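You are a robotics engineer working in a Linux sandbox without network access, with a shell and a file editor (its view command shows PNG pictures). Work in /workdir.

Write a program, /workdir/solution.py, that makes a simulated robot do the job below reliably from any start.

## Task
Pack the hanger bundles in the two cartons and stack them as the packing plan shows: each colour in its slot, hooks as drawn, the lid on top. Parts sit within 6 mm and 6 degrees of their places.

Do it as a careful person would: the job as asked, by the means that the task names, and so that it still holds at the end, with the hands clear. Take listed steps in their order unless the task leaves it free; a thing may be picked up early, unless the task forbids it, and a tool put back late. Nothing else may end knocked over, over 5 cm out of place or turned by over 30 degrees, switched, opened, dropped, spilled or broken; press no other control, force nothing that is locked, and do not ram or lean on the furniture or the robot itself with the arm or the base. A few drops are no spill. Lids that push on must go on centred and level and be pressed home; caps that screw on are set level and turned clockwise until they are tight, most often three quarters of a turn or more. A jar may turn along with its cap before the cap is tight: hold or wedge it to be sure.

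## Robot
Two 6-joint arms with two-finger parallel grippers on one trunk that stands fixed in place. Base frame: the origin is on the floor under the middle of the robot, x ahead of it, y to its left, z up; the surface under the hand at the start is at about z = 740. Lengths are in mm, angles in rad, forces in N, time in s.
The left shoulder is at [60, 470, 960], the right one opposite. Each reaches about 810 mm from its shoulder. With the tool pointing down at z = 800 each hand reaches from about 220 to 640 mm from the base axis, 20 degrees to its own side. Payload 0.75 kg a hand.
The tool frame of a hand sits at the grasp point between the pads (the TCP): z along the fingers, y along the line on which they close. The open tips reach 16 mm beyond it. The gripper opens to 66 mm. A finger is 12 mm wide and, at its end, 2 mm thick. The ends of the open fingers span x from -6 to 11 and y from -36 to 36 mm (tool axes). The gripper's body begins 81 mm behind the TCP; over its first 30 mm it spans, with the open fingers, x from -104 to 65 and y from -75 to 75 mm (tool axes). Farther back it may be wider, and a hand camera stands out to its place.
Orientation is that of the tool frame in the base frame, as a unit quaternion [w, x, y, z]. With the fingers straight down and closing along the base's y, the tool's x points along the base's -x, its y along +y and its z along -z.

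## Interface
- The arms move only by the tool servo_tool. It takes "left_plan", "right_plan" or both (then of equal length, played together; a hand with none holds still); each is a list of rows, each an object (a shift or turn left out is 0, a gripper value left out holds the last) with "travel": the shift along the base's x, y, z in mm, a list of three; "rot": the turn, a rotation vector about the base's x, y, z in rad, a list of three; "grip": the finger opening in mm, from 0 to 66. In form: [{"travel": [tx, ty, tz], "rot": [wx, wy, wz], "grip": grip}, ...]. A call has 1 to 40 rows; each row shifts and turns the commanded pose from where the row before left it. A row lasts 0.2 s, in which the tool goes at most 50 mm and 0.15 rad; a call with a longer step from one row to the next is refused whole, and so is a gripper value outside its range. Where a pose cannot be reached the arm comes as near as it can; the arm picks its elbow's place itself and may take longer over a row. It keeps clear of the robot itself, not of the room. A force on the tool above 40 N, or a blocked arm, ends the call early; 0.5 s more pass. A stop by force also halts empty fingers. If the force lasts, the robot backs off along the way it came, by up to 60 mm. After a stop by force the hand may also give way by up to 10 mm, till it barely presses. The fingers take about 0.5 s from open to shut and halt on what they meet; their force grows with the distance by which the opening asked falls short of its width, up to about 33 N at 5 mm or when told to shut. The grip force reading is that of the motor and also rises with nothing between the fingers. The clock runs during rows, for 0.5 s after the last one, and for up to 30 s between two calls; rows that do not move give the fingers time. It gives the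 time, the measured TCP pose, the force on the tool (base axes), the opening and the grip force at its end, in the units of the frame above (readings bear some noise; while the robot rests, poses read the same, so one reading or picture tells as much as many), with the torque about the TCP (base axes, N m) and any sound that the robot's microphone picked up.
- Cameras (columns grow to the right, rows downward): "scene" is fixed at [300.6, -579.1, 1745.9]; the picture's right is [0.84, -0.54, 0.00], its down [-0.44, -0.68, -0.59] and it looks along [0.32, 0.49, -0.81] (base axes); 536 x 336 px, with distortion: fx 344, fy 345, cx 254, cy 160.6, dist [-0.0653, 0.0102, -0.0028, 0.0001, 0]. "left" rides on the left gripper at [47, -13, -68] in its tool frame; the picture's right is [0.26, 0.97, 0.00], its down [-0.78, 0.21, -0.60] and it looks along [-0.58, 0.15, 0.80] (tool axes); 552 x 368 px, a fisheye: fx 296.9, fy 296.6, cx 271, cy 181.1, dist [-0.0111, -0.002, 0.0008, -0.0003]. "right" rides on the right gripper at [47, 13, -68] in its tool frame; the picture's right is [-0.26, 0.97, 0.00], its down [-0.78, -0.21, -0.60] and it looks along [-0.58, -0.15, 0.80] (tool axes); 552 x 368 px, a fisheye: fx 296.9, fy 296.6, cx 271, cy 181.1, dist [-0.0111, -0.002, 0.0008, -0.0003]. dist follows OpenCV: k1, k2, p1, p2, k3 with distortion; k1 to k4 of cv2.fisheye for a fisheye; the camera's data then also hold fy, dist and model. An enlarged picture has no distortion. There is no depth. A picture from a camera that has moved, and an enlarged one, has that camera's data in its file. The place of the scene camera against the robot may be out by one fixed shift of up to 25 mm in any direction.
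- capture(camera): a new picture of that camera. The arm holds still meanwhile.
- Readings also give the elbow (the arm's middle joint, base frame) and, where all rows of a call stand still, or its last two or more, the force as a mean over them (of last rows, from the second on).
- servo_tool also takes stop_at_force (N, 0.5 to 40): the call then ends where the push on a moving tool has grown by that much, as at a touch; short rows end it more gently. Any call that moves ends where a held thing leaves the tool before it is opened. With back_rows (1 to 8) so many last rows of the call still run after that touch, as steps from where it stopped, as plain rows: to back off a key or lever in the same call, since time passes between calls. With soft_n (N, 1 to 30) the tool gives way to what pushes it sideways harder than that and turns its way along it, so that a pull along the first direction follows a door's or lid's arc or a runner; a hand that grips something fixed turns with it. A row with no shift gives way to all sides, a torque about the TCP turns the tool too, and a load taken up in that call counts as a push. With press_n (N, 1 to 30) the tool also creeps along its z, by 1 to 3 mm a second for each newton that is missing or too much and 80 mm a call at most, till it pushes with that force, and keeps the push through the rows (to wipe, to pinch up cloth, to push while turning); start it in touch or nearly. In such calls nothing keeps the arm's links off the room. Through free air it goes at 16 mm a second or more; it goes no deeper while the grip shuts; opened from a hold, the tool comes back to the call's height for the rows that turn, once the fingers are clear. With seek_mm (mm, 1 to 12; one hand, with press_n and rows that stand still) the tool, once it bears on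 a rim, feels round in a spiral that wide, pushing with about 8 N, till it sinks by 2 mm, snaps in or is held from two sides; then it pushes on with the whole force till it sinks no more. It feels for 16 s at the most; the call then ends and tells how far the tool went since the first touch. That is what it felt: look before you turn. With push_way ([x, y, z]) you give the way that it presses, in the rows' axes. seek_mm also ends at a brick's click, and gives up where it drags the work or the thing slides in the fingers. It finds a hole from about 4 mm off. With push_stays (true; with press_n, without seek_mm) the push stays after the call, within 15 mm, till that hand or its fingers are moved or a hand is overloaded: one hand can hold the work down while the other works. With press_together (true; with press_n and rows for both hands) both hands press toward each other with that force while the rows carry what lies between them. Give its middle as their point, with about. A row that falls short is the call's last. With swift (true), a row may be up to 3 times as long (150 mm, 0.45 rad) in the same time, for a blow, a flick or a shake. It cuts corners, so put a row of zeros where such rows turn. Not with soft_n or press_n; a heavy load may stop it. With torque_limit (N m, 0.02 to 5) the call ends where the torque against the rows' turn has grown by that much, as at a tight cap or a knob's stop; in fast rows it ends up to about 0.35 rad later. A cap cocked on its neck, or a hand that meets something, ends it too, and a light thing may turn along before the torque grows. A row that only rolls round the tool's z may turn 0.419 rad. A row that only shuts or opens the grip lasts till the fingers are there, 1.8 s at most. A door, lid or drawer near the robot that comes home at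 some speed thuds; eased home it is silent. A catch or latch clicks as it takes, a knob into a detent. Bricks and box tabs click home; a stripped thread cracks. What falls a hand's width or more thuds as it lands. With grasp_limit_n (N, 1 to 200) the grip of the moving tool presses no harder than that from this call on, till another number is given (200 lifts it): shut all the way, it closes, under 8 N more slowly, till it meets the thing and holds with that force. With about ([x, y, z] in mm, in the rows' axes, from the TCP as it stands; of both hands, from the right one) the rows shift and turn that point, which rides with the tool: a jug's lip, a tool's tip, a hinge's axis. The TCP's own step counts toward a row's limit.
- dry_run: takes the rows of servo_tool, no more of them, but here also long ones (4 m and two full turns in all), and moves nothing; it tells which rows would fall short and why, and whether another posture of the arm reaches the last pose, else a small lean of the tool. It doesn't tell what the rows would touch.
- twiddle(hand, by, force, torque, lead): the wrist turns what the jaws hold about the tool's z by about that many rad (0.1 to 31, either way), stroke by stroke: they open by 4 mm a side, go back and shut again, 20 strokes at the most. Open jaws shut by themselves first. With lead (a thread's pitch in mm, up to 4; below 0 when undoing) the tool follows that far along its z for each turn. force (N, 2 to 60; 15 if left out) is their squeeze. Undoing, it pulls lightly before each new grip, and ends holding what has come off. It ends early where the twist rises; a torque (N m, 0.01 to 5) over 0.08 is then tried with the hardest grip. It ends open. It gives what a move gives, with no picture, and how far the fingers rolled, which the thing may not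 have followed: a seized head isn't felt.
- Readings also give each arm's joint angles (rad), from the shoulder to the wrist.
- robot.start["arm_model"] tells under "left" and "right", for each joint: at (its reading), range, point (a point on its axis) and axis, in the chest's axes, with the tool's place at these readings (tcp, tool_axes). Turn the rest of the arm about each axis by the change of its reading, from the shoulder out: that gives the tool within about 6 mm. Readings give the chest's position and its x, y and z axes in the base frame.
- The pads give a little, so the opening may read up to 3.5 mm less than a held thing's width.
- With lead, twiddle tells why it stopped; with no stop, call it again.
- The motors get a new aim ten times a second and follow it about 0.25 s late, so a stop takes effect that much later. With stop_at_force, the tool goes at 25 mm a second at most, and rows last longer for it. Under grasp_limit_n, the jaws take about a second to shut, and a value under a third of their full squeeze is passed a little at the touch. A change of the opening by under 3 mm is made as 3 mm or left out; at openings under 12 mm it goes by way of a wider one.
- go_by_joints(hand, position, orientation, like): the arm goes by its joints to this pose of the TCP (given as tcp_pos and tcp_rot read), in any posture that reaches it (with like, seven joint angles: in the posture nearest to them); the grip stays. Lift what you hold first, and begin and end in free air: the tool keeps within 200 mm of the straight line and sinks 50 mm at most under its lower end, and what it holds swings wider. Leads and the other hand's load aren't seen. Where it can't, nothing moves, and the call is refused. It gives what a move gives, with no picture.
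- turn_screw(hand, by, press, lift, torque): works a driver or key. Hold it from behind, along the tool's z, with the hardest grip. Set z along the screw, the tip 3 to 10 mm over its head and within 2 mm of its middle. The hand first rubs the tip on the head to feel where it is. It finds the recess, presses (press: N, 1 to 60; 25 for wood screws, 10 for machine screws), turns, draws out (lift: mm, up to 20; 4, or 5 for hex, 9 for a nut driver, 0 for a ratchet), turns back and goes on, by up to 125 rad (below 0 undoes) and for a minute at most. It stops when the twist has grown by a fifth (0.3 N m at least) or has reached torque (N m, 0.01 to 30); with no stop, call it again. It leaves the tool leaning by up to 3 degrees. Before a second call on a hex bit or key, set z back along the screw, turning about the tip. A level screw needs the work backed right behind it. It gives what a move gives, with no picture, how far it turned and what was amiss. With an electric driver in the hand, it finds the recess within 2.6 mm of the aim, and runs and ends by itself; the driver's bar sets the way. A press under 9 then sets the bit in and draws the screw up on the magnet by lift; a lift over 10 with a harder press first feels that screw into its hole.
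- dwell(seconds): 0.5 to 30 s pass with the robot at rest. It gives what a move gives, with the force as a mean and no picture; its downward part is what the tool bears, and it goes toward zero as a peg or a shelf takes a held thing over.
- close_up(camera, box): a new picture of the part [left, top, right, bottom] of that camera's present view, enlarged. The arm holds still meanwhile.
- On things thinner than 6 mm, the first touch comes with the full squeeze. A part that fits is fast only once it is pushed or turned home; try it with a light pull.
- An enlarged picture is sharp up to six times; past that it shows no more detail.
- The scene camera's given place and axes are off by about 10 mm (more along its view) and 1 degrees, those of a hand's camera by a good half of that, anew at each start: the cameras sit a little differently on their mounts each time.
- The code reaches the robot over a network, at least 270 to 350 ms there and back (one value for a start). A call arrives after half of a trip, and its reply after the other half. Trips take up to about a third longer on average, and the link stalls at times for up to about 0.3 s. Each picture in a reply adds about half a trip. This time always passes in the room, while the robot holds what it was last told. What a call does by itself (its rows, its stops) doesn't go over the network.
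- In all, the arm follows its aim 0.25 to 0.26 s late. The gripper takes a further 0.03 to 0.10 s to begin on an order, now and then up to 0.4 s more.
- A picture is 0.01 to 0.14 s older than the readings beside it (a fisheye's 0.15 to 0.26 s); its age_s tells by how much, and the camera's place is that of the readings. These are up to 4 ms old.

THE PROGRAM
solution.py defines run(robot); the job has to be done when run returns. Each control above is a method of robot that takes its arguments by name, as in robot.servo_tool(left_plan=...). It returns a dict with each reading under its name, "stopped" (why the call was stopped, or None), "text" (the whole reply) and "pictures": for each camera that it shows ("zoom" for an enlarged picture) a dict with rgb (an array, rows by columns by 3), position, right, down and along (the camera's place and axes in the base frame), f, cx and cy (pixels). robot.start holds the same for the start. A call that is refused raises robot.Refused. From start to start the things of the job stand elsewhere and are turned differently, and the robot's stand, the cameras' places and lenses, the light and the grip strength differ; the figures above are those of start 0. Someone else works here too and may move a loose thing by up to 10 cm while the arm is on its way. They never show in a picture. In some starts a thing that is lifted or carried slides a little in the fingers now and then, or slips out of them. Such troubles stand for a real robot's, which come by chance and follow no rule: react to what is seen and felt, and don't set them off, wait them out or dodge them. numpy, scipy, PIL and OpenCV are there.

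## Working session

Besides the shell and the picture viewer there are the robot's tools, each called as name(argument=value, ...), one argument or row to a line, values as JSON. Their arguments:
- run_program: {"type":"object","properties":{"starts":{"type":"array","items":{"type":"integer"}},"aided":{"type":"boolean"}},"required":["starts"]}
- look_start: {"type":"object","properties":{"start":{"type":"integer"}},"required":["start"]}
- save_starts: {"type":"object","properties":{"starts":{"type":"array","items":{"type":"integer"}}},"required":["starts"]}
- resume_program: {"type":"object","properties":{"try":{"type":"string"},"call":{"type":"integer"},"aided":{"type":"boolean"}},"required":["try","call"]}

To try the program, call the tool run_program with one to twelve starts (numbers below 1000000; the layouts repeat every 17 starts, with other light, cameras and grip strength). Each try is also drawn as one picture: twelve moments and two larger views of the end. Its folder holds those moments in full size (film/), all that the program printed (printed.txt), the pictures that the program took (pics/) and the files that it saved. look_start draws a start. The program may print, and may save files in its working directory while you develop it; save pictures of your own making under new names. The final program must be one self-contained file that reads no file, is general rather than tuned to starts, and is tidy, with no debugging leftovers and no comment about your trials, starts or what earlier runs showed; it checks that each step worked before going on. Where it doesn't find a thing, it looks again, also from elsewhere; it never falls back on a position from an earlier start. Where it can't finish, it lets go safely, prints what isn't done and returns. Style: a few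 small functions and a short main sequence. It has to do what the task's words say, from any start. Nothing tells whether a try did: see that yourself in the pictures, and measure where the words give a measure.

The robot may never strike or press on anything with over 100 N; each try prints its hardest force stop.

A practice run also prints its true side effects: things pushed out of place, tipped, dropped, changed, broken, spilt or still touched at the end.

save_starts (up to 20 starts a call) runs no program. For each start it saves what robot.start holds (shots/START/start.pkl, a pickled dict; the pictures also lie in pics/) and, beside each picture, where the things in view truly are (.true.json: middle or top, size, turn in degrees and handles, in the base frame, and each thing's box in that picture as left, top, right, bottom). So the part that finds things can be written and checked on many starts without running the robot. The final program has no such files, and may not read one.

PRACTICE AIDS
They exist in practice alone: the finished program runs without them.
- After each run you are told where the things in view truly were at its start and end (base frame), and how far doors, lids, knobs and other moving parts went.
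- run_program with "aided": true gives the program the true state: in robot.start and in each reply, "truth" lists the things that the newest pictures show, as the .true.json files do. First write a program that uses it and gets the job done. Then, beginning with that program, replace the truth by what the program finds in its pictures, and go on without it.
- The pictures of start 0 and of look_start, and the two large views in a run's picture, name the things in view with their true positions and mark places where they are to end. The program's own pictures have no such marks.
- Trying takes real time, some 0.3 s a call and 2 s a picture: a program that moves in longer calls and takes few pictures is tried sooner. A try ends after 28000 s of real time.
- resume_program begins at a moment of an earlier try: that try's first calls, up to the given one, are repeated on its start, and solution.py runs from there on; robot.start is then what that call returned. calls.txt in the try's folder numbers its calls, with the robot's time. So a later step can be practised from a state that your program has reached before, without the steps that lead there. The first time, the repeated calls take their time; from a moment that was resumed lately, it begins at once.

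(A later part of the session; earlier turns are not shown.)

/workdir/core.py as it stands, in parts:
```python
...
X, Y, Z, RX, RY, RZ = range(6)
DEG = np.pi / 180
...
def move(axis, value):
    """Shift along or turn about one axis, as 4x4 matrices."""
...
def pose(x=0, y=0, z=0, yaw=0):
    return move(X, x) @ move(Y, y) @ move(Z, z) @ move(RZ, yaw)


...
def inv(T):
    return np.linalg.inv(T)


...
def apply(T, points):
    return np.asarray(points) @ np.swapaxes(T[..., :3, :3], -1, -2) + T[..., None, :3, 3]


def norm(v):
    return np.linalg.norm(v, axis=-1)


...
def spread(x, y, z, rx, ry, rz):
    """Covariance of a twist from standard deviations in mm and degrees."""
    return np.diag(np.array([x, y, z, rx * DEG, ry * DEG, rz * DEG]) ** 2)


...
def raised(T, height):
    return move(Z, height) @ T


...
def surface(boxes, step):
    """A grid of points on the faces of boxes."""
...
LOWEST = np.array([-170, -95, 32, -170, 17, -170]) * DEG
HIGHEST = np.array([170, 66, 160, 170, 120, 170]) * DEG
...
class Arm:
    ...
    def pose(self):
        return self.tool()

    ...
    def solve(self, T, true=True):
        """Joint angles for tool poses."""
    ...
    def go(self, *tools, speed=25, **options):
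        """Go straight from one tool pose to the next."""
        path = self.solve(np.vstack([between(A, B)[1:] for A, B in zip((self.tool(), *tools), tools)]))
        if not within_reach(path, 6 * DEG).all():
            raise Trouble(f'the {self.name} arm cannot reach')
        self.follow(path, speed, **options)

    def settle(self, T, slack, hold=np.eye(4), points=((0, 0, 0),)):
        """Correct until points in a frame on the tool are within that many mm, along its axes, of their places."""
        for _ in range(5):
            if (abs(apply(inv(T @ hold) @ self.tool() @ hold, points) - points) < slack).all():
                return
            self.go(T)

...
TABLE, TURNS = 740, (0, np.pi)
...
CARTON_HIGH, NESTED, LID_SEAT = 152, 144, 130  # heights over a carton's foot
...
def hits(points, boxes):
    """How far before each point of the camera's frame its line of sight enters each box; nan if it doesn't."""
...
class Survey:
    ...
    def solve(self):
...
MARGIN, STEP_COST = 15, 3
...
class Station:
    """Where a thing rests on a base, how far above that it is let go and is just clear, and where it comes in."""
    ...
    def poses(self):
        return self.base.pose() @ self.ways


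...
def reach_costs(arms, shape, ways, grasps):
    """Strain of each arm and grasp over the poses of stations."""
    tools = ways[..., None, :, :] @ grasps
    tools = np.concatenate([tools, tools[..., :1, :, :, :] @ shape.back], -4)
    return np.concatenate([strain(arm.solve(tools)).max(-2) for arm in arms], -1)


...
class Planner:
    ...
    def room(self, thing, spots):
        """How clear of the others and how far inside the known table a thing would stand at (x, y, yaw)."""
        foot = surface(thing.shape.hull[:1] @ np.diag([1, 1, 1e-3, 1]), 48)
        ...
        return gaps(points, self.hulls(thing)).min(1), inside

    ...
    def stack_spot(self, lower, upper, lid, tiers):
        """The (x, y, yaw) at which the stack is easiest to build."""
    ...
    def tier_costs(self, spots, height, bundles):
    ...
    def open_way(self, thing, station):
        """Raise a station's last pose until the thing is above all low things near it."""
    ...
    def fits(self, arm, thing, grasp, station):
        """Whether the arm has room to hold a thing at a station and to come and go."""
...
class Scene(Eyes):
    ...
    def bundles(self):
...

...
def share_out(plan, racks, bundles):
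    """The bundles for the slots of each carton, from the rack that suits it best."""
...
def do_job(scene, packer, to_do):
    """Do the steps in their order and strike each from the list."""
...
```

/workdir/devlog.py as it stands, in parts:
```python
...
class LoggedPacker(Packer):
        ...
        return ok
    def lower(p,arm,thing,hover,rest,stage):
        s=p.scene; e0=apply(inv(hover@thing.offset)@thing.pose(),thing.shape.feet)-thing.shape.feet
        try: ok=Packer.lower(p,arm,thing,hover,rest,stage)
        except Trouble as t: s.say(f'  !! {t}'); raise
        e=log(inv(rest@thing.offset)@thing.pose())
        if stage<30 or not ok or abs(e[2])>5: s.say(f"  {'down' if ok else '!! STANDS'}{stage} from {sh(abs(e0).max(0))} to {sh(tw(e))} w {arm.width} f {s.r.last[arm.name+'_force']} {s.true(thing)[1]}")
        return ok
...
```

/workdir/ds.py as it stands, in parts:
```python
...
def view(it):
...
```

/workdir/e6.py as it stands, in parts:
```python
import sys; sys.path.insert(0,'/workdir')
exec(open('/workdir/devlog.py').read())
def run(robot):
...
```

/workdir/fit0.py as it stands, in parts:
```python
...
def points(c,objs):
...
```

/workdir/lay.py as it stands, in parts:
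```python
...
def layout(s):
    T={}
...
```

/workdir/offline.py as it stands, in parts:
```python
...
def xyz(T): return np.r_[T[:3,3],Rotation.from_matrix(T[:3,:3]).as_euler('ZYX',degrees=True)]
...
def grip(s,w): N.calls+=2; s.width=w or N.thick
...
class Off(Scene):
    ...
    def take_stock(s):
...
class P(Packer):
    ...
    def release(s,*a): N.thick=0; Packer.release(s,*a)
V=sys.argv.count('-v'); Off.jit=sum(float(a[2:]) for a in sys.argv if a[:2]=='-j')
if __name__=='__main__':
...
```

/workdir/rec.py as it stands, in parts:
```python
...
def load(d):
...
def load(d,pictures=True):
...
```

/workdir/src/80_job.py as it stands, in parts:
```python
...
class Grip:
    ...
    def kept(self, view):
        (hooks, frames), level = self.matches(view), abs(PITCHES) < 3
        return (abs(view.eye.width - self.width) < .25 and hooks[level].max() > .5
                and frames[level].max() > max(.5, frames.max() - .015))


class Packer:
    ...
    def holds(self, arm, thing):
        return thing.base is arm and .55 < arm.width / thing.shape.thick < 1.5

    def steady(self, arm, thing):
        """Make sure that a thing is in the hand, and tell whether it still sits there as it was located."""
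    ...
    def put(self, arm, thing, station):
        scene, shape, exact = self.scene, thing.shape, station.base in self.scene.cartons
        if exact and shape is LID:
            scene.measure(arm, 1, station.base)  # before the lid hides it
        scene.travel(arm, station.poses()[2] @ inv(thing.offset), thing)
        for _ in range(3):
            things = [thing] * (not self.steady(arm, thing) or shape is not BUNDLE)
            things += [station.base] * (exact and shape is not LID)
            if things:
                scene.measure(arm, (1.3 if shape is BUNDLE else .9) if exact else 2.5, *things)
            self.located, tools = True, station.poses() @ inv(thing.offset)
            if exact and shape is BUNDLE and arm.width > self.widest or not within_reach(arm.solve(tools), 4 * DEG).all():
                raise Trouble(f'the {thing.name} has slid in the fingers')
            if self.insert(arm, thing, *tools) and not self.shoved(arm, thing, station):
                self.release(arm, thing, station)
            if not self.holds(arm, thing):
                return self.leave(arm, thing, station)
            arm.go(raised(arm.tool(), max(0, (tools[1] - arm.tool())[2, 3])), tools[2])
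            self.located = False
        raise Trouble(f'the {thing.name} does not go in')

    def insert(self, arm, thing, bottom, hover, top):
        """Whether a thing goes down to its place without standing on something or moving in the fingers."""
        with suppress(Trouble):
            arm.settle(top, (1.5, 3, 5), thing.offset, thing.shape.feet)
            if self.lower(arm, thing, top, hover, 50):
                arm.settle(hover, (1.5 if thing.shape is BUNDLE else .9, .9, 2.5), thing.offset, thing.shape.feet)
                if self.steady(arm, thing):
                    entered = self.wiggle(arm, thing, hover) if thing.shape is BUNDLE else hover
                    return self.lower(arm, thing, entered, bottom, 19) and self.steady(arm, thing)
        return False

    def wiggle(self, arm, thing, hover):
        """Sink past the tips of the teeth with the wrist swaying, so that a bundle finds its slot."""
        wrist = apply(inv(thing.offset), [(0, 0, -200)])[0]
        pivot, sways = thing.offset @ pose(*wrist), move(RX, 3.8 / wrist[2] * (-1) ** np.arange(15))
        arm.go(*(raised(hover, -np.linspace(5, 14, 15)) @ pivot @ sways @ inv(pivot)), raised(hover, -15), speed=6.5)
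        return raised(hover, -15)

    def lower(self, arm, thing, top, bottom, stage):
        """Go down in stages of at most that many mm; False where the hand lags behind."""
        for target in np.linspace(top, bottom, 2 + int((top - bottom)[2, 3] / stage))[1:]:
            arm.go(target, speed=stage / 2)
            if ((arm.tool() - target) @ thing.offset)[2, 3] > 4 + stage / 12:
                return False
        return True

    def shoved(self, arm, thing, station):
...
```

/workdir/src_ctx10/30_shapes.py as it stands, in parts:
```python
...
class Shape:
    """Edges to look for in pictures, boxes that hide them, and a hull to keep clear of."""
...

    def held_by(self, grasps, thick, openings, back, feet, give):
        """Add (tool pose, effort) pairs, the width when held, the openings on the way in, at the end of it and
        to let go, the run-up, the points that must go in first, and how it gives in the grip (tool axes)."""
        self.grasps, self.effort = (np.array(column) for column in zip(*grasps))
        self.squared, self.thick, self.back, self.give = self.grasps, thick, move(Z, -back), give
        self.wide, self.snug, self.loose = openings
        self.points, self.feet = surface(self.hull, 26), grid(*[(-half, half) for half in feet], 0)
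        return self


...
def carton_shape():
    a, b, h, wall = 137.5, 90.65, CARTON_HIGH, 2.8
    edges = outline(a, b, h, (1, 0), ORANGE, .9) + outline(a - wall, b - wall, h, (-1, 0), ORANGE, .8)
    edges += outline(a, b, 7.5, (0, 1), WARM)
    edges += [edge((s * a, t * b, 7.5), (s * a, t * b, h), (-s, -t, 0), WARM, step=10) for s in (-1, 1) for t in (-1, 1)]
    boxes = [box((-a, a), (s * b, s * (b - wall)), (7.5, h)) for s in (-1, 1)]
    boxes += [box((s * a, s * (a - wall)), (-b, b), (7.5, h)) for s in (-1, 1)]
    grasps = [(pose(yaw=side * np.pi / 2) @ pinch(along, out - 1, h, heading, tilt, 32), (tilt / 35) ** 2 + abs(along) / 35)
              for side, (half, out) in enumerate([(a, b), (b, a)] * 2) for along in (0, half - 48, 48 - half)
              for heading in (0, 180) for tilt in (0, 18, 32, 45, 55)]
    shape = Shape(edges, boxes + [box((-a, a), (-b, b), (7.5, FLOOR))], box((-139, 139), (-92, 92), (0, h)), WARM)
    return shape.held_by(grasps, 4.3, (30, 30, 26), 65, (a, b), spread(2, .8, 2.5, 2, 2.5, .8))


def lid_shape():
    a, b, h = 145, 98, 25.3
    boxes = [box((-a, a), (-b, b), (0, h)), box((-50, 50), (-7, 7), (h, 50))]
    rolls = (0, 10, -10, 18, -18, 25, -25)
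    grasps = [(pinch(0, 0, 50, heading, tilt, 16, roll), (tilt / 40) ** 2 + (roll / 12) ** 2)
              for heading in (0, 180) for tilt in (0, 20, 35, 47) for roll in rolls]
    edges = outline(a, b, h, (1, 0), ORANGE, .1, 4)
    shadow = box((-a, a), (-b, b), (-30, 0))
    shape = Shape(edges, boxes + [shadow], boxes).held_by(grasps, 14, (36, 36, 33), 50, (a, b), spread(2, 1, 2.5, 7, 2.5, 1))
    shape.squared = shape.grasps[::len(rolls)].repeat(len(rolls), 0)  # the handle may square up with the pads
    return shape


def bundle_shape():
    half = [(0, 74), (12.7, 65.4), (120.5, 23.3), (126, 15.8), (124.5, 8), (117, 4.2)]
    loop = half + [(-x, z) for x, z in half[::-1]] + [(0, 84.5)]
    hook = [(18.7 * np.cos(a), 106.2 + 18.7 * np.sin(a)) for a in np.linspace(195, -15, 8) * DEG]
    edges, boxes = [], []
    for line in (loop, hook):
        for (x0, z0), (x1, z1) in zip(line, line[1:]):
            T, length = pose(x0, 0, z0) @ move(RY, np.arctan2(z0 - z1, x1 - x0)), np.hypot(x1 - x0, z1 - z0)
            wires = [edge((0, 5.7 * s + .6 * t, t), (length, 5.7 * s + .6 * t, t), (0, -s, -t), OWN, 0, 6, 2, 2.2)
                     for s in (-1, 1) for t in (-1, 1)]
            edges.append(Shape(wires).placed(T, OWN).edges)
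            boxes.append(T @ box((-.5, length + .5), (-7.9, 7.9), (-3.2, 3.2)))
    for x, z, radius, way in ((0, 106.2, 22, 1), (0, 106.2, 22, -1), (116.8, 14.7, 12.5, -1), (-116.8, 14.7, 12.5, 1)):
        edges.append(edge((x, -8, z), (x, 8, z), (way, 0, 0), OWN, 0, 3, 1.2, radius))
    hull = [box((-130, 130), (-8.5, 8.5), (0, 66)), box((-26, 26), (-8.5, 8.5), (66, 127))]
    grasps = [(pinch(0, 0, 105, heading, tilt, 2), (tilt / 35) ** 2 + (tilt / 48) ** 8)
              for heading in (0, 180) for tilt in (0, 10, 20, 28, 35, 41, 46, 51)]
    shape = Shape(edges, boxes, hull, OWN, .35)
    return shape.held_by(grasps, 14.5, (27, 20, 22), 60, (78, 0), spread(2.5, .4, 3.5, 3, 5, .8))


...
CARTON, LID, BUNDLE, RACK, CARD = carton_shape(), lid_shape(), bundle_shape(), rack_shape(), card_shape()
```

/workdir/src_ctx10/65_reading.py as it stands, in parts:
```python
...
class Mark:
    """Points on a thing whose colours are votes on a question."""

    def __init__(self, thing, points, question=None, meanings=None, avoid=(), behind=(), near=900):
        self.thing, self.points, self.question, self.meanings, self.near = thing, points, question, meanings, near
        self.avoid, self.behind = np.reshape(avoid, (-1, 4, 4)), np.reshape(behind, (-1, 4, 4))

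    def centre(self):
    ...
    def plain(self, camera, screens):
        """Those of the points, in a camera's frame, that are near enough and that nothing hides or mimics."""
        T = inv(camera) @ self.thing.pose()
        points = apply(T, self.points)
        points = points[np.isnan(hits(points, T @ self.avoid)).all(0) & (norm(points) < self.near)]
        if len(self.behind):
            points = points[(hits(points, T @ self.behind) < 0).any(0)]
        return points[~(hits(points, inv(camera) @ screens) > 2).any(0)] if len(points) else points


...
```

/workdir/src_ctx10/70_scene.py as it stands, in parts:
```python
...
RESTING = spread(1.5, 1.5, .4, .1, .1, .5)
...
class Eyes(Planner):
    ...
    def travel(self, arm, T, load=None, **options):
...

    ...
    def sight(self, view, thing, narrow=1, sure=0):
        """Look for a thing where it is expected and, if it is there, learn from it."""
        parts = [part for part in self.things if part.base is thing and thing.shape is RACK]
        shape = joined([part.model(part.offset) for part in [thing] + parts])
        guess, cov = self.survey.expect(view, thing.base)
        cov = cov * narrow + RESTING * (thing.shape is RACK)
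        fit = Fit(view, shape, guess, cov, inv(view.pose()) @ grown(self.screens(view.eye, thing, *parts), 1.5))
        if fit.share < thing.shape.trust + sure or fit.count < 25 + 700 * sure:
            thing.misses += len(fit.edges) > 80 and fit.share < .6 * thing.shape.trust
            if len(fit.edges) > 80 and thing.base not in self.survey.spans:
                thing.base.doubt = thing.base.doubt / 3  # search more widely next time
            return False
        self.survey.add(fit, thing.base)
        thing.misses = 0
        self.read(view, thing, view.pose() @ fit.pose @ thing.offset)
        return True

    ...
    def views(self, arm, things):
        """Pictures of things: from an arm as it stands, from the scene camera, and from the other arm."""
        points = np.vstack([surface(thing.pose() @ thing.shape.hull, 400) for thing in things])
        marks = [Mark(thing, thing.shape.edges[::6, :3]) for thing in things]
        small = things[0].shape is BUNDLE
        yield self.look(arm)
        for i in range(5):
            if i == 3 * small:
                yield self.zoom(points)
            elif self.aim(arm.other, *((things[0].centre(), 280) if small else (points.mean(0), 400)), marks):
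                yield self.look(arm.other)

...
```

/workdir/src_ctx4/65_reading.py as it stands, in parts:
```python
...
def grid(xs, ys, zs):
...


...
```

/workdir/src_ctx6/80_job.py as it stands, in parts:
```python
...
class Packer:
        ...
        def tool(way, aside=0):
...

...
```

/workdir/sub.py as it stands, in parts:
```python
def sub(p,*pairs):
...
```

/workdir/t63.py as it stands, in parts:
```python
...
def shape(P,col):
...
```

```bash
cd /workdir && export OMP_NUM_THREADS=1 && cat > /tmp/ed.py <<'E'
from sub import sub
sub('src/80_job.py',
("abs(view.eye.width - self.width) < .25","abs(view.eye.width - self.width) < .45"),
("return thing.base is arm and .55 < arm.width / thing.shape.thick < 1.5","return thing.base is arm and .55 * thing.shape.thick < arm.width < thing.shape.thick + 7"),
("scene.travel(arm, station.poses()[2] @ inv(thing.offset), thing)","scene.travel(arm, station.poses()[2] @ inv(thing.offset), thing, speed=42 if shape is BUNDLE else 28)"),
('''            if self.lower(arm, thing, top, hover, 50):
                arm.settle(hover, (1.5 if thing.shape is BUNDLE else .9, .9, 2.5), thing.offset, thing.shape.feet)
                if self.steady(arm, thing):
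                    entered = self.wiggle(arm, thing, hover) if thing.shape is BUNDLE else hover
                    return self.lower(arm, thing, entered, bottom, 19) and self.steady(arm, thing)
        return False

    def wiggle(self, arm, thing, hover):
        """Sink past the tips of the teeth with the wrist swaying, so that a bundle finds its slot."""
        wrist = apply(inv(thing.offset), [(0, 0, -200)])[0]
        pivot, sways = thing.offset @ pose(*wrist), move(RX, 3.8 / wrist[2] * (-1) ** np.arange(15))
        arm.go(*(raised(hover, -np.linspace(5, 14, 15)) @ pivot @ sways @ inv(pivot)), raised(hover, -15), speed=6.5)
        return raised(hover, -15)

    def lower(self, arm, thing, top, bottom, stage):
        """Go down in stages of at most that many mm; False where the hand lags behind."""
        for target in np.linspace(top, bottom, 2 + int((top - bottom)[2, 3] / stage))[1:]:
            arm.go(target, speed=stage / 2)
            if ((arm.tool() - target) @ thing.offset)[2, 3] > 4 + stage / 12:
                return False
        return True
''','''            if self.lower(arm, thing, top, hover, 50, 25):
                arm.settle(hover, (1.5 if thing.shape is BUNDLE else .9, .9, 2.5), thing.offset, thing.shape.feet)
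                if self.steady(arm, thing):
                    via = self.sways(thing, hover) if thing.shape is BUNDLE else ()
                    return self.lower(arm, thing, hover, bottom, 25, 6.5, via) and self.steady(arm, thing)
        return False

    def sways(self, thing, hover):
        """Tool poses that sink past the tips of the teeth with the wrist swaying, so that a bundle finds its slot."""
        wrist = apply(inv(thing.offset), [(0, 0, -200)])[0]
        pivot, turns = thing.offset @ pose(*wrist), move(RX, 3.8 / wrist[2] * np.r_[(-1) ** np.arange(14), 0])
        return raised(hover, -np.linspace(5, 15, 15)) @ pivot @ turns @ inv(pivot)

    def lower(self, arm, thing, top, bottom, stage, speed, via=()):
        """Go down in stages of at most that many mm; False where the hand lags behind."""
        for target in np.linspace(top, bottom, 2 + int((top - bottom)[2, 3] / stage))[1:]:
            arm.go(*via, target, speed=speed)
            if ((arm.tool() - target) @ thing.offset)[2, 3] > 3.8 + stage / 12:
                return False
            via = ()
        return True
'''))
sub('src/30_shapes.py',
("def held_by(self, grasps, thick, openings, back, feet, give):","def held_by(self, grasps, thick, openings, back, feet, give, droop):"),
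('''to let go, the run-up, the points that must go in first, and how it gives in the grip (tool axes)."""''',
 '''to let go, the run-up, the points that must go in first, and how it gives (tool axes) and droops in the grip."""'''),
('''        self.points, self.feet = surface(self.hull, 26), grid(*[(-half, half) for half in feet], 0)
''','''        self.points, self.feet = surface(self.hull, 26), grid(*[(-half, half) for half in feet], 0)
        self.points[self.points[:, 2] < 1, 2] = -droop
'''),
("spread(2, .8, 2.5, 2, 2.5, .8))","spread(2, .8, 2.5, 2, 2.5, .8), 18)"),
("    shape = Shape(edges, boxes + [shadow], boxes).held_by(grasps, 14, (36, 36, 33), 50, (a, b), spread(2, 1, 2.5, 7, 2.5, 1))\n",
 "    shape = Shape(edges, boxes + [shadow], boxes)\n    shape.held_by(grasps, 14, (36, 36, 33), 50, (a, b), spread(2, 1, 2.5, 7, 2.5, 1), 10)\n"),
("spread(2.5, .4, 3.5, 3, 5, .8))","spread(2.5, .4, 3.5, 3, 5, .8), 0)"),
("(0, 10, 20, 28, 35, 41, 46, 51)]","(0, 10, 20, 28, 35, 41, 46, 51, 56, 61)]"))
sub('src/65_reading.py',
("def __init__(self, thing, points, question=None, meanings=None, avoid=(), behind=(), near=900):","def __init__(self, thing, points, question=None, meanings=None, avoid=(), behind=(), near=900, slant=0):"),
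("        self.avoid, self.behind = np.reshape(avoid, (-1, 4, 4)), np.reshape(behind, (-1, 4, 4))\n","        self.avoid, self.behind, self.slant = np.reshape(avoid, (-1, 4, 4)), np.reshape(behind, (-1, 4, 4)), slant\n"),
('''that are near enough and that nothing hides or mimics."""''','''that are near, not seen edge-on, and not hidden or mimicked."""'''),
("        points = points[np.isnan(hits(points, T @ self.avoid)).all(0) & (norm(points) < self.near)]\n",
 "        facing = abs(points @ T[:3, Y]) >= self.slant * norm(points)\n        points = points[np.isnan(hits(points, T @ self.avoid)).all(0) & (norm(points) < self.near) & facing]\n"))
sub('src/70_scene.py',
("marks = [Mark(thing, thing.shape.edges[::6, :3]) for thing in things]","marks = [Mark(thing, thing.shape.edges[::6, :3], slant=.45 * (thing.shape is BUNDLE)) for thing in things]"),
("cov = cov * narrow + RESTING * (thing.shape is RACK)","cov = cov * narrow + RESTING * (thing.shape is RACK) + inv(thing.base.doubt) * (thing.shape is BUNDLE) / 2"))
sub('devlog.py',
("def lower(p,arm,thing,hover,rest,stage):","def lower(p,arm,thing,hover,rest,stage,*a):"),
("Packer.lower(p,arm,thing,hover,rest,stage)","Packer.lower(p,arm,thing,hover,rest,stage,*a)"),
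("{'down' if ok else '!! STANDS'}{stage}","{'down' if ok else '!! STANDS'}{19 if stage<30 else 50}"))
E
PYTHONPATH=. python3 /tmp/ed.py && python3 build.py e6.py && sed -i "s/^    def release(s,\*a): N.thick=0.*/&\n    def stand(s,c,spot):\n        Packer.stand(s,c,spot)\n        if DRIFT: c.base=Place(pose(*DRIFT)@c.pose(),RESTING); s.spot=None/; s/^V=sys.argv.count/DRIFT=[float(v) for a in sys.argv if a[:2]=='-d' for v in a[2:].split(',')]; V=sys.argv.count/" offline.py && (python3 offline.py > /tmp/o1.txt 2>&1 & python3 offline.py -d20,0 > /tmp/o2.txt 2>&1; wait; paste <(grep -v 'no way' /tmp/o1.txt | grep -v again) <(grep -v 'no way' /tmp/o2.txt| grep -v again)); grep -c 'no way' /tmp/o1.txt /tmp/o2.txt
```

```text
0 ok 18s rows 2011 calls 288 moves 19	0 ok 19s rows 2064 calls 288 moves 19
1 ok 18s rows 2232 calls 312 moves 20	1 ok 19s rows 2247 calls 312 moves 20
2 ok 17s rows 2073 calls 276 moves 18	2 ok 19s rows 2080 calls 276 moves 18
3 ok 22s rows 2077 calls 264 moves 17	3 ok 22s rows 2106 calls 264 moves 17
4 ok 19s rows 1935 calls 264 moves 17	4 ok 19s rows 1973 calls 264 moves 17
5 ok 23s rows 2099 calls 300 moves 19	5 ok 24s rows 2141 calls 300 moves 19
6 ok 21s rows 2018 calls 277 moves 18	6 ok 20s rows 2053 calls 276 moves 18
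7 ok 33s rows 2847 calls 402 moves 25	7 ok 16s rows 2833 calls 390 moves 24
8 ok 22s rows 2155 calls 275 moves 18	8 ok 23s rows 2135 calls 275 moves 18
9 ok 21s rows 2139 calls 301 moves 19	9 ok 21s rows 2156 calls 301 moves 19
10 ok 22s rows 1821 calls 264 moves 17	10 ok 24s rows 1862 calls 264 moves 17
11 ok 22s rows 2167 calls 276 moves 18	11 ok 22s rows 2206 calls 289 moves 19
12 ok 20s rows 1855 calls 264 moves 17	12 ok 22s rows 1887 calls 264 moves 17
13 ok 21s rows 2062 calls 288 moves 19	13 ok 25s rows 2305 calls 324 moves 21
14 ok 18s rows 1866 calls 264 moves 17	14 ok 18s rows 1877 calls 264 moves 17
15 ok 22s rows 2046 calls 263 moves 17	15 ok 24s rows 2093 calls 263 moves 17
16 ok 19s rows 1851 calls 264 moves 17	16 ok 18s rows 1858 calls 264 moves 17
/tmp/o1.txt:1
/tmp/o2.txt:1
```

```bash
cd /workdir && export OMP_NUM_THREADS=1 && (python3 offline.py -d10,15,0,.07 -j2 -r > /tmp/o1.txt 2>&1 & python3 offline.py -d10,-15,0,-.07 -j2 > /tmp/o2.txt 2>&1; wait; paste <(grep -v 'no way for' /tmp/o1.txt | grep -v again) <(grep -v 'no way for' /tmp/o2.txt| grep -v again)); grep -c 'no way' /tmp/o1.txt /tmp/o2.txt
```

```text
0 ok 21s rows 2140 calls 288 moves 19	0 ok 20s rows 2071 calls 288 moves 19
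1 ok 23s rows 2208 calls 315 moves 20	   no way lid
2 ok 23s rows 2111 calls 277 moves 18	   no way lid
3 ok 21s rows 2105 calls 276 moves 18	   no way lid
4 ok 19s rows 2074 calls 283 moves 18	   no way lid
5 ok 25s rows 2038 calls 301 moves 19	   no way lid
   no way blue R4	   no way lid
   no way blue R0	   no way lid
   no way white R1	   no way lid
   no way gold R2	   no way lid
   no way gold R3	   no way lid
   no way white R5	1 FAILED the lid is not in its place
   no way pink R6	2 ok 19s rows 2104 calls 277 moves 18
   no way blue R4	3 ok 22s rows 2132 calls 264 moves 17
   no way blue R0	4 ok 18s rows 1933 calls 264 moves 17
   no way white R1	   no way lid
   no way gold R2	   no way lid
   no way gold R3	   no way lid
   no way white R5	   no way lid
   no way pink R6	   no way lid
   no way blue R4	   no way lid
   no way blue R0	   no way lid
   no way white R1	   no way lid
   no way gold R2	   no way lid
   no way gold R3	   no way lid
   no way white R5	5 FAILED the lid is not in its place
   no way pink R6	6 ok 18s rows 1995 calls 276 moves 18
   no way blue R4	   no way white L5
   no way blue R0	7 ok 43s rows 2748 calls 389 moves 24
   no way white R1	8 ok 22s rows 2138 calls 275 moves 18
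   no way gold R2	   no way white L3
   no way gold R3	   no way pink L0
   no way white R5	   no way gold L1
   no way pink R6	   no way gold L2
   no way blue R4	   no way blue L4
   no way blue R0	   no way white L5
   no way white R1	   no way pink L6
   no way gold R2	   no way white L3
   no way gold R3	   no way pink L0
   no way white R5	   no way gold L1
   no way pink R6	   no way gold L2
   no way blue R4	   no way blue L4
   no way blue R0	   no way white L5
   no way white R1	   no way pink L6
   no way gold R2	   no way white L3
   no way gold R3	   no way pink L0
   no way white R5	   no way gold L1
   no way pink R6	   no way gold L2
   no way blue R4	   no way blue L4
   no way blue R0	   no way white L5
   no way white R1	   no way pink L6
   no way gold R2	   no way white L3
   no way gold R3	   no way pink L0
   no way white R5	   no way gold L1
   no way pink R6	   no way gold L2
   no way blue R4	   no way blue L4
   no way blue R0	   no way white L5
   no way white R1	   no way pink L6
   no way gold R2	   no way white L3
   no way gold R3	   no way pink L0
   no way white R5	   no way gold L1
   no way pink R6	   no way gold L2
   no way blue R4	   no way blue L4
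   no way blue R0	   no way white L5
   no way white R1	   no way pink L6
   no way gold R2	   no way white L3
   no way gold R3	   no way pink L0
   no way white R5	   no way gold L1
   no way pink R6	   no way gold L2
   no way blue R4	   no way blue L4
   no way blue R0	   no way white L5
   no way white R1	   no way pink L6
   no way gold R2	   no way white L3
   no way gold R3	   no way pink L0
   no way white R5	   no way gold L1
   no way pink R6	   no way gold L2
6 FAILED the blue R4 is not in its place	   no way blue L4
   no way lid	   no way white L5
   no way lid	   no way pink L6
   no way lid	   no way white L3
   no way lid	   no way pink L0
   no way lid	   no way gold L1
   no way lid	   no way gold L2
   no way lid	   no way blue L4
   no way lid	   no way white L5
   no way lid	   no way pink L6
   no way lid	   no way white L3
7 FAILED the lid is not in its place	   no way pink L0
8 ok 24s rows 2495 calls 333 moves 21	   no way gold L1
9 ok 20s rows 2151 calls 302 moves 19	   no way gold L2
10 ok 27s rows 2124 calls 286 moves 18	   no way blue L4
11 ok 24s rows 2270 calls 288 moves 19	   no way white L5
12 ok 22s rows 1900 calls 264 moves 17	   no way pink L6
13 ok 24s rows 2306 calls 325 moves 21	   no way white L3
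14 ok 20s rows 1940 calls 277 moves 18	   no way pink L0
15 ok 24s rows 2587 calls 350 moves 22	   no way gold L1
16 ok 17s rows 1882 calls 264 moves 17	   no way gold L2
	   no way blue L4
	   no way white L5
	   no way pink L6
	9 FAILED the white L3 is not in its place
	10 ok 24s rows 1815 calls 264 moves 17
	11 ok 20s rows 2180 calls 276 moves 18
	12 ok 17s rows 1832 calls 264 moves 17
	13 ok 22s rows 2253 calls 313 moves 20
	14 ok 20s rows 1902 calls 264 moves 17
	15 ok 20s rows 1816 calls 264 moves 17
	16 ok 17s rows 1846 calls 264 moves 17
/tmp/o1.txt:100
/tmp/o2.txt:121
```

```bash
cd /workdir && export OMP_NUM_THREADS=1 && cat > t91.py <<'E'
from offline import *
import core
class Dbg(Off):
    def next_move(s,thing,goals,stops):
        try: return Off.next_move(s,thing,goals,stops)
        except Trouble:
            print('FAIL',thing.name,xyz(thing.pose())[:4],'goal',xyz(goals[0].poses()[0])[:4]); sh=thing.shape
            for nm,st in [('start',s.open_way(thing,Station(thing)))]+[('goal',g) for g in goals[:2]]:
                w=st.poses()
                for arm in s.arms:
                    q=arm.solve(np.concatenate([w[:,None]@sh.grasps,w[:1,None]@sh.grasps@sh.back])); room=(np.minimum(q-LOWEST,HIGHEST-q)/DEG); r=room.min((0,2)); g=r.argmax()
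                    ok=[i for i in range(len(r)) if r[i]>0]; q2=arm.solve(w[:,None]@sh.squared); r2=(np.minimum(q2-LOWEST,HIGHEST-q2)/DEG).min((0,2))
                    print(' ',nm,arm.name,'top z',w[2][2,3].round(),'best room',r[g].round(1),'per pose',room[:,g].min(1),'joint',room[:,g].min(0).argmin(),'grasp',g,'reach',len(ok),'+sq',sum(r2[i]>0 for i in ok),'fit',sum(s.fits(arm,thing,sh.grasps[i],st) for i in ok))
            raise SystemExit
for k in [int(a) for a in sys.argv[1:] if a[0]!='-']:
    class R: start=pickle.load(open(f'shots/{k}/start.pkl','rb'))
    s=Dbg(R); s.L=layout(k)
    try: do_job(s,P(s),[0]*4); print(k,'ok')
    except SystemExit: print(k,'failed')
E
(python3 t91.py 6 7 -d10,15,0,.07 -r > /tmp/o1.txt 2>&1 & python3 t91.py 1 5 9 -d10,-15,0,-.07 > /tmp/o2.txt 2>&1; wait; cat /tmp/o1.txt /tmp/o2.txt | grep -v 'no way'); python3 -c "
import pickle,numpy as np
m=pickle.load(open('shots/0/start.pkl','rb'))['arm_model']['left']
print([np.degrees(j['range']).round() for j in (m['joints'] if 'joints' in m else m)])"
```

```text
FAIL blue R4 [ 466.4 -201.6  744.   -96.4] goal [480.4 139.  791.  -92.2]
  start left top z 888.0 best room -20.8 per pose [-20.8 -20.8 -20.8 -20.8] joint 2 grasp 0 reach 0 +sq 0 fit 0
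  start right top z 888.0 best room 37.0 per pose [37.  38.  38.3 42.5] joint 1 grasp 11 reach 13 +sq 13 fit 13
  goal left top z 911.0 best room 36.7 per pose [36.7 38.7 42.3 42.6] joint 1 grasp 5 reach 9 +sq 9 fit 8
  goal right top z 911.0 best room -20.8 per pose [-20.8 -20.8 -20.8 -20.8] joint 2 grasp 0 reach 0 +sq 0 fit 0
  goal left top z 911.0 best room 36.7 per pose [36.7 38.7 48.1 42.6] joint 1 grasp 5 reach 11 +sq 11 fit 10
  goal right top z 911.0 best room -2.9 per pose [ 2.3  0.1 -2.9 17.1] joint 2 grasp 19 reach 0 +sq 0 fit 0
6 failed
FAIL lid [597. 217. 740. -91.] goal [ 653.6 -169.1 1013.  -165.7]
  start left top z 772.0 best room 19.7 per pose [19.7 20.9 22.9 24. ] joint 1 grasp 34 reach 21 +sq 15 fit 21
  start right top z 772.0 best room -20.8 per pose [-20.8 -20.8 -20.8 -20.8] joint 2 grasp 0 reach 0 +sq 0 fit 0
  goal left top z 1065.0 best room -20.8 per pose [-20.8 -20.8 -20.8 -20.8] joint 2 grasp 0 reach 0 +sq 0 fit 0
  goal right top z 1065.0 best room 2.3 per pose [18.7 11.2  2.3 27.9] joint 2 grasp 52 reach 2 +sq 0 fit 2
  goal left top z 1065.0 best room -20.8 per pose [-20.8 -20.8 -20.8 -20.8] joint 2 grasp 0 reach 0 +sq 0 fit 0
  goal right top z 1065.0 best room 2.3 per pose [18.7 11.2  2.3 27.9] joint 2 grasp 24 reach 2 +sq 0 fit 2
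7 failed
FAIL lid [646. 253. 740. -95.] goal [ 349.8 -100.4 1013.   -94. ]
  start left top z 772.0 best room 16.2 per pose [16.2 17.5 19.5 17.8] joint 1 grasp 12 reach 18 +sq 0 fit 18
  start right top z 772.0 best room -20.8 per pose [-20.8 -20.8 -20.8 -20.8] joint 2 grasp 0 reach 0 +sq 0 fit 0
  goal left top z 1065.0 best room 19.4 per pose [23.6 25.5 19.4 25. ] joint 2 grasp 24 reach 4 +sq 0 fit 4
  goal right top z 1065.0 best room 47.0 per pose [47.  50.5 49.3 48.6] joint 4 grasp 50 reach 30 +sq 29 fit 30
  goal left top z 1065.0 best room 19.4 per pose [23.6 25.5 19.4 25. ] joint 2 grasp 52 reach 4 +sq 0 fit 4
  goal right top z 1065.0 best room 47.0 per pose [47.  50.5 49.3 48.6] joint 4 grasp 22 reach 30 +sq 29 fit 30
1 failed
FAIL lid [586. 222. 740. -87.] goal [ 329.5 -123.  1013.   -93.2]
  start left top z 772.0 best room 21.2 per pose [21.2 22.5 24.6 24.3] joint 4 grasp 34 reach 27 +sq 23 fit 27
  start right top z 772.0 best room -20.8 per pose [-20.8 -20.8 -20.8 -20.8] joint 2 grasp 0 reach 0 +sq 0 fit 0
  goal left top z 1065.0 best room 18.2 per pose [20.7 24.3 18.2 21.4] joint 2 grasp 26 reach 3 +sq 0 fit 3
  goal right top z 1065.0 best room 47.4 per pose [47.5 51.1 48.8 47.4] joint 4 grasp 50 reach 33 +sq 31 fit 33
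  goal left top z 1065.0 best room 18.2 per pose [20.7 24.3 18.2 21.4] joint 2 grasp 54 reach 3 +sq 0 fit 3
  goal right top z 1065.0 best room 47.4 per pose [47.5 51.1 48.8 47.4] joint 4 grasp 22 reach 33 +sq 31 fit 33
5 failed
FAIL white L3 [447.7 272.1 744.  -95.7] goal [483.6 -62.1 935.  -93.4]
  start left top z 888.0 best room 41.5 per pose [41.5 42.9 44.3 46.6] joint 1 grasp 5 reach 20 +sq 20 fit 15
  start right top z 888.0 best room -20.8 per pose [-20.8 -20.8 -20.8 -20.8] joint 2 grasp 0 reach 0 +sq 0 fit 0
  goal left top z 1055.0 best room -20.8 per pose [-20.8 -20.8 -20.8 -20.8] joint 2 grasp 0 reach 0 +sq 0 fit 0
  goal right top z 1055.0 best room 24.0 per pose [39.4 41.3 24.  45.5] joint 2 grasp 19 reach 3 +sq 3 fit 2
  goal left top z 1055.0 best room -20.8 per pose [-20.8 -20.8 -20.8 -20.8] joint 2 grasp 0 reach 0 +sq 0 fit 0
  goal right top z 1055.0 best room 31.8 per pose [39.4 41.3 31.8 45.5] joint 2 grasp 19 reach 4 +sq 4 fit 3
9 failedTraceback (most recent call last):
  File "<string>", line 4, in <module>
    print([np.degrees(j['range']).round() for j in (m['joints'] if 'joints' in m else m)])
                      ~^^^^^^^^^
TypeError: string indices must be integers, not 'str'
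```

```bash
cd /workdir && export OMP_NUM_THREADS=1 && cat > t92.py <<'E'
from offline import *
from multiprocessing import Pool
def direct(s,spots,thing,z,turns):
    sh=thing.shape; T=pose(spots[:,0],spots[:,1],TABLE+z,spots[:,2])[:,None]@pose(z=[0,20+MARGIN+abs(sh.points[:,2].min())-10])
    take=reach_costs(s.arms,sh,s.open_way(thing,Station(thing)).poses()[None],sh.grasps)
    return np.min([(np.maximum(reach_costs(s.arms,sh,T@move(RZ,t),sh.grasps),reach_costs(s.arms,sh,T@move(RZ,t),sh.squared))+take).min(1) for t in turns],0)
def one(k):
    class R: start=pickle.load(open(f'shots/{k}/start.pkl','rb'))
    s=Off(R); s.L=layout(k); tiers=share_out(s.take_stock(),s.racks,s.bundles()); lo,up=s.cartons; t=time.time()
    spot=s.stack_spot(lo,up,s.lid,tiers); t=time.time()-t; d=np.arange(0,41,2.); o=f'{k:2d} {spot[:2].round()} {spot[2]/DEG:4.0f} clear {s.room(lo,spot[None])[0][0]:3.0f} in {s.room(lo,spot[None])[1][0]:3.0f} {t:.0f}s'
    S=[spot+np.outer(d,w) for w in((1,0,0),(-1,0,0),(0,1,0),(0,-1,0))]
    m=lambda f:' '.join(f'{np.isfinite(np.r_[f(x),np.inf]).argmin()*2-2:3d}' for x in S)
    return o+' | low '+m(lambda x:s.tier_costs(x,0,tiers[0]))+' | up '+m(lambda x:s.tier_costs(x,NESTED,tiers[1]))+' | carton '+m(lambda x:direct(s,x,up,NESTED,[0]))+' | lid '+m(lambda x:direct(s,x,s.lid,NESTED+LID_SEAT+10,TURNS))
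with Pool(2) as p: print('\n'.join(p.map(one,range(17))))
E
python3 t92.py
```

```text
 0 [395.  56.]  -90 clear  25 in -15 2s | low  40  40  40  40 | up  40  40  40  40 | carton  -2  -2  -2  -2 | lid  40  40  40  40
 1 [351. -62.]  -90 clear  17 in  -9 1s | low  40  40  40  40 | up  40  40  40  40 | carton  -2  -2  -2  -2 | lid  40  40  40  40
 2 [304.  41.]   90 clear  25 in  -3 3s | low  40  40  40  40 | up  40  40  40  40 | carton  -2  -2  -2  -2 | lid  40  40  40  40
 3 [307.   1.]   90 clear  25 in  -5 2s | low  40  40  40  40 | up  40  40  40  40 | carton  32  40  28  40 | lid  40  40  40  40
 4 [400.  56.]  -90 clear  25 in -19 1s | low  40  40  40  40 | up  40  40  40  40 | carton  40  40  40  40 | lid  40  40  40  40
 5 [329. -87.]  -89 clear  20 in -10 2s | low  40  40  40  40 | up  40  40  40  40 | carton  40  40  40  40 | lid  40  40  40  36
 6 [403.  99.]  -96 clear  22 in -19 2s | low  40  40  40  40 | up  40  40  40  40 | carton  -2  -2  -2  -2 | lid  40  40  40  40
 7 [ 629. -228.] -171 clear  20 in 205 2s | low  40  40  40  40 | up  40  40  40  40 | carton  40  40  40  40 | lid  -2  -2  -2  -2
 8 [304.  -4.]   90 clear  25 in  -2 2s | low  40  40  40  40 | up  40  40  40  40 | carton  -2  -2  -2  -2 | lid  40  40  40  40
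 9 [398. -13.]  -89 clear  11 in -23 2s | low  40  40  40  40 | up  40  40  40  40 | carton  40  40  40  40 | lid  40  40  40  40
10 [332. 117.]  -97 clear  21 in  -8 3s | low  40  40  40  40 | up  40  40  40  40 | carton  40  40  40  40 | lid  40  40  40  40
11 [350.  40.]   90 clear  25 in  -5 3s | low  40  40  40  40 | up  40  40  40  40 | carton  -2  -2  -2  -2 | lid  40  40  40  40
12 [325.  65.]  -91 clear  24 in  -4 3s | low  40  40  40  40 | up  40  40  40  40 | carton  40  40  40  40 | lid  40  40  40  40
13 [381.   3.]  -90 clear  23 in  -7 2s | low  40  40  40  40 | up  40  40  40  40 | carton  -2  -2  -2  -2 | lid  40  40  40  40
14 [366.  26.]  -89 clear  25 in  -8 3s | low  40  40  40  40 | up  40  40  40  40 | carton  40  40  40  40 | lid  40  40  40  40
15 [305.   0.]   90 clear  21 in -10 3s | low  40  40  40  40 | up  40  40  40  40 | carton  40  40  40  40 | lid  40  40  40  40
16 [354.  54.]  -90 clear  24 in  -4 3s | low  40  40  40  40 | up  40  40  40  40 | carton  40  40  40  40 | lid  40  40  40  40
```

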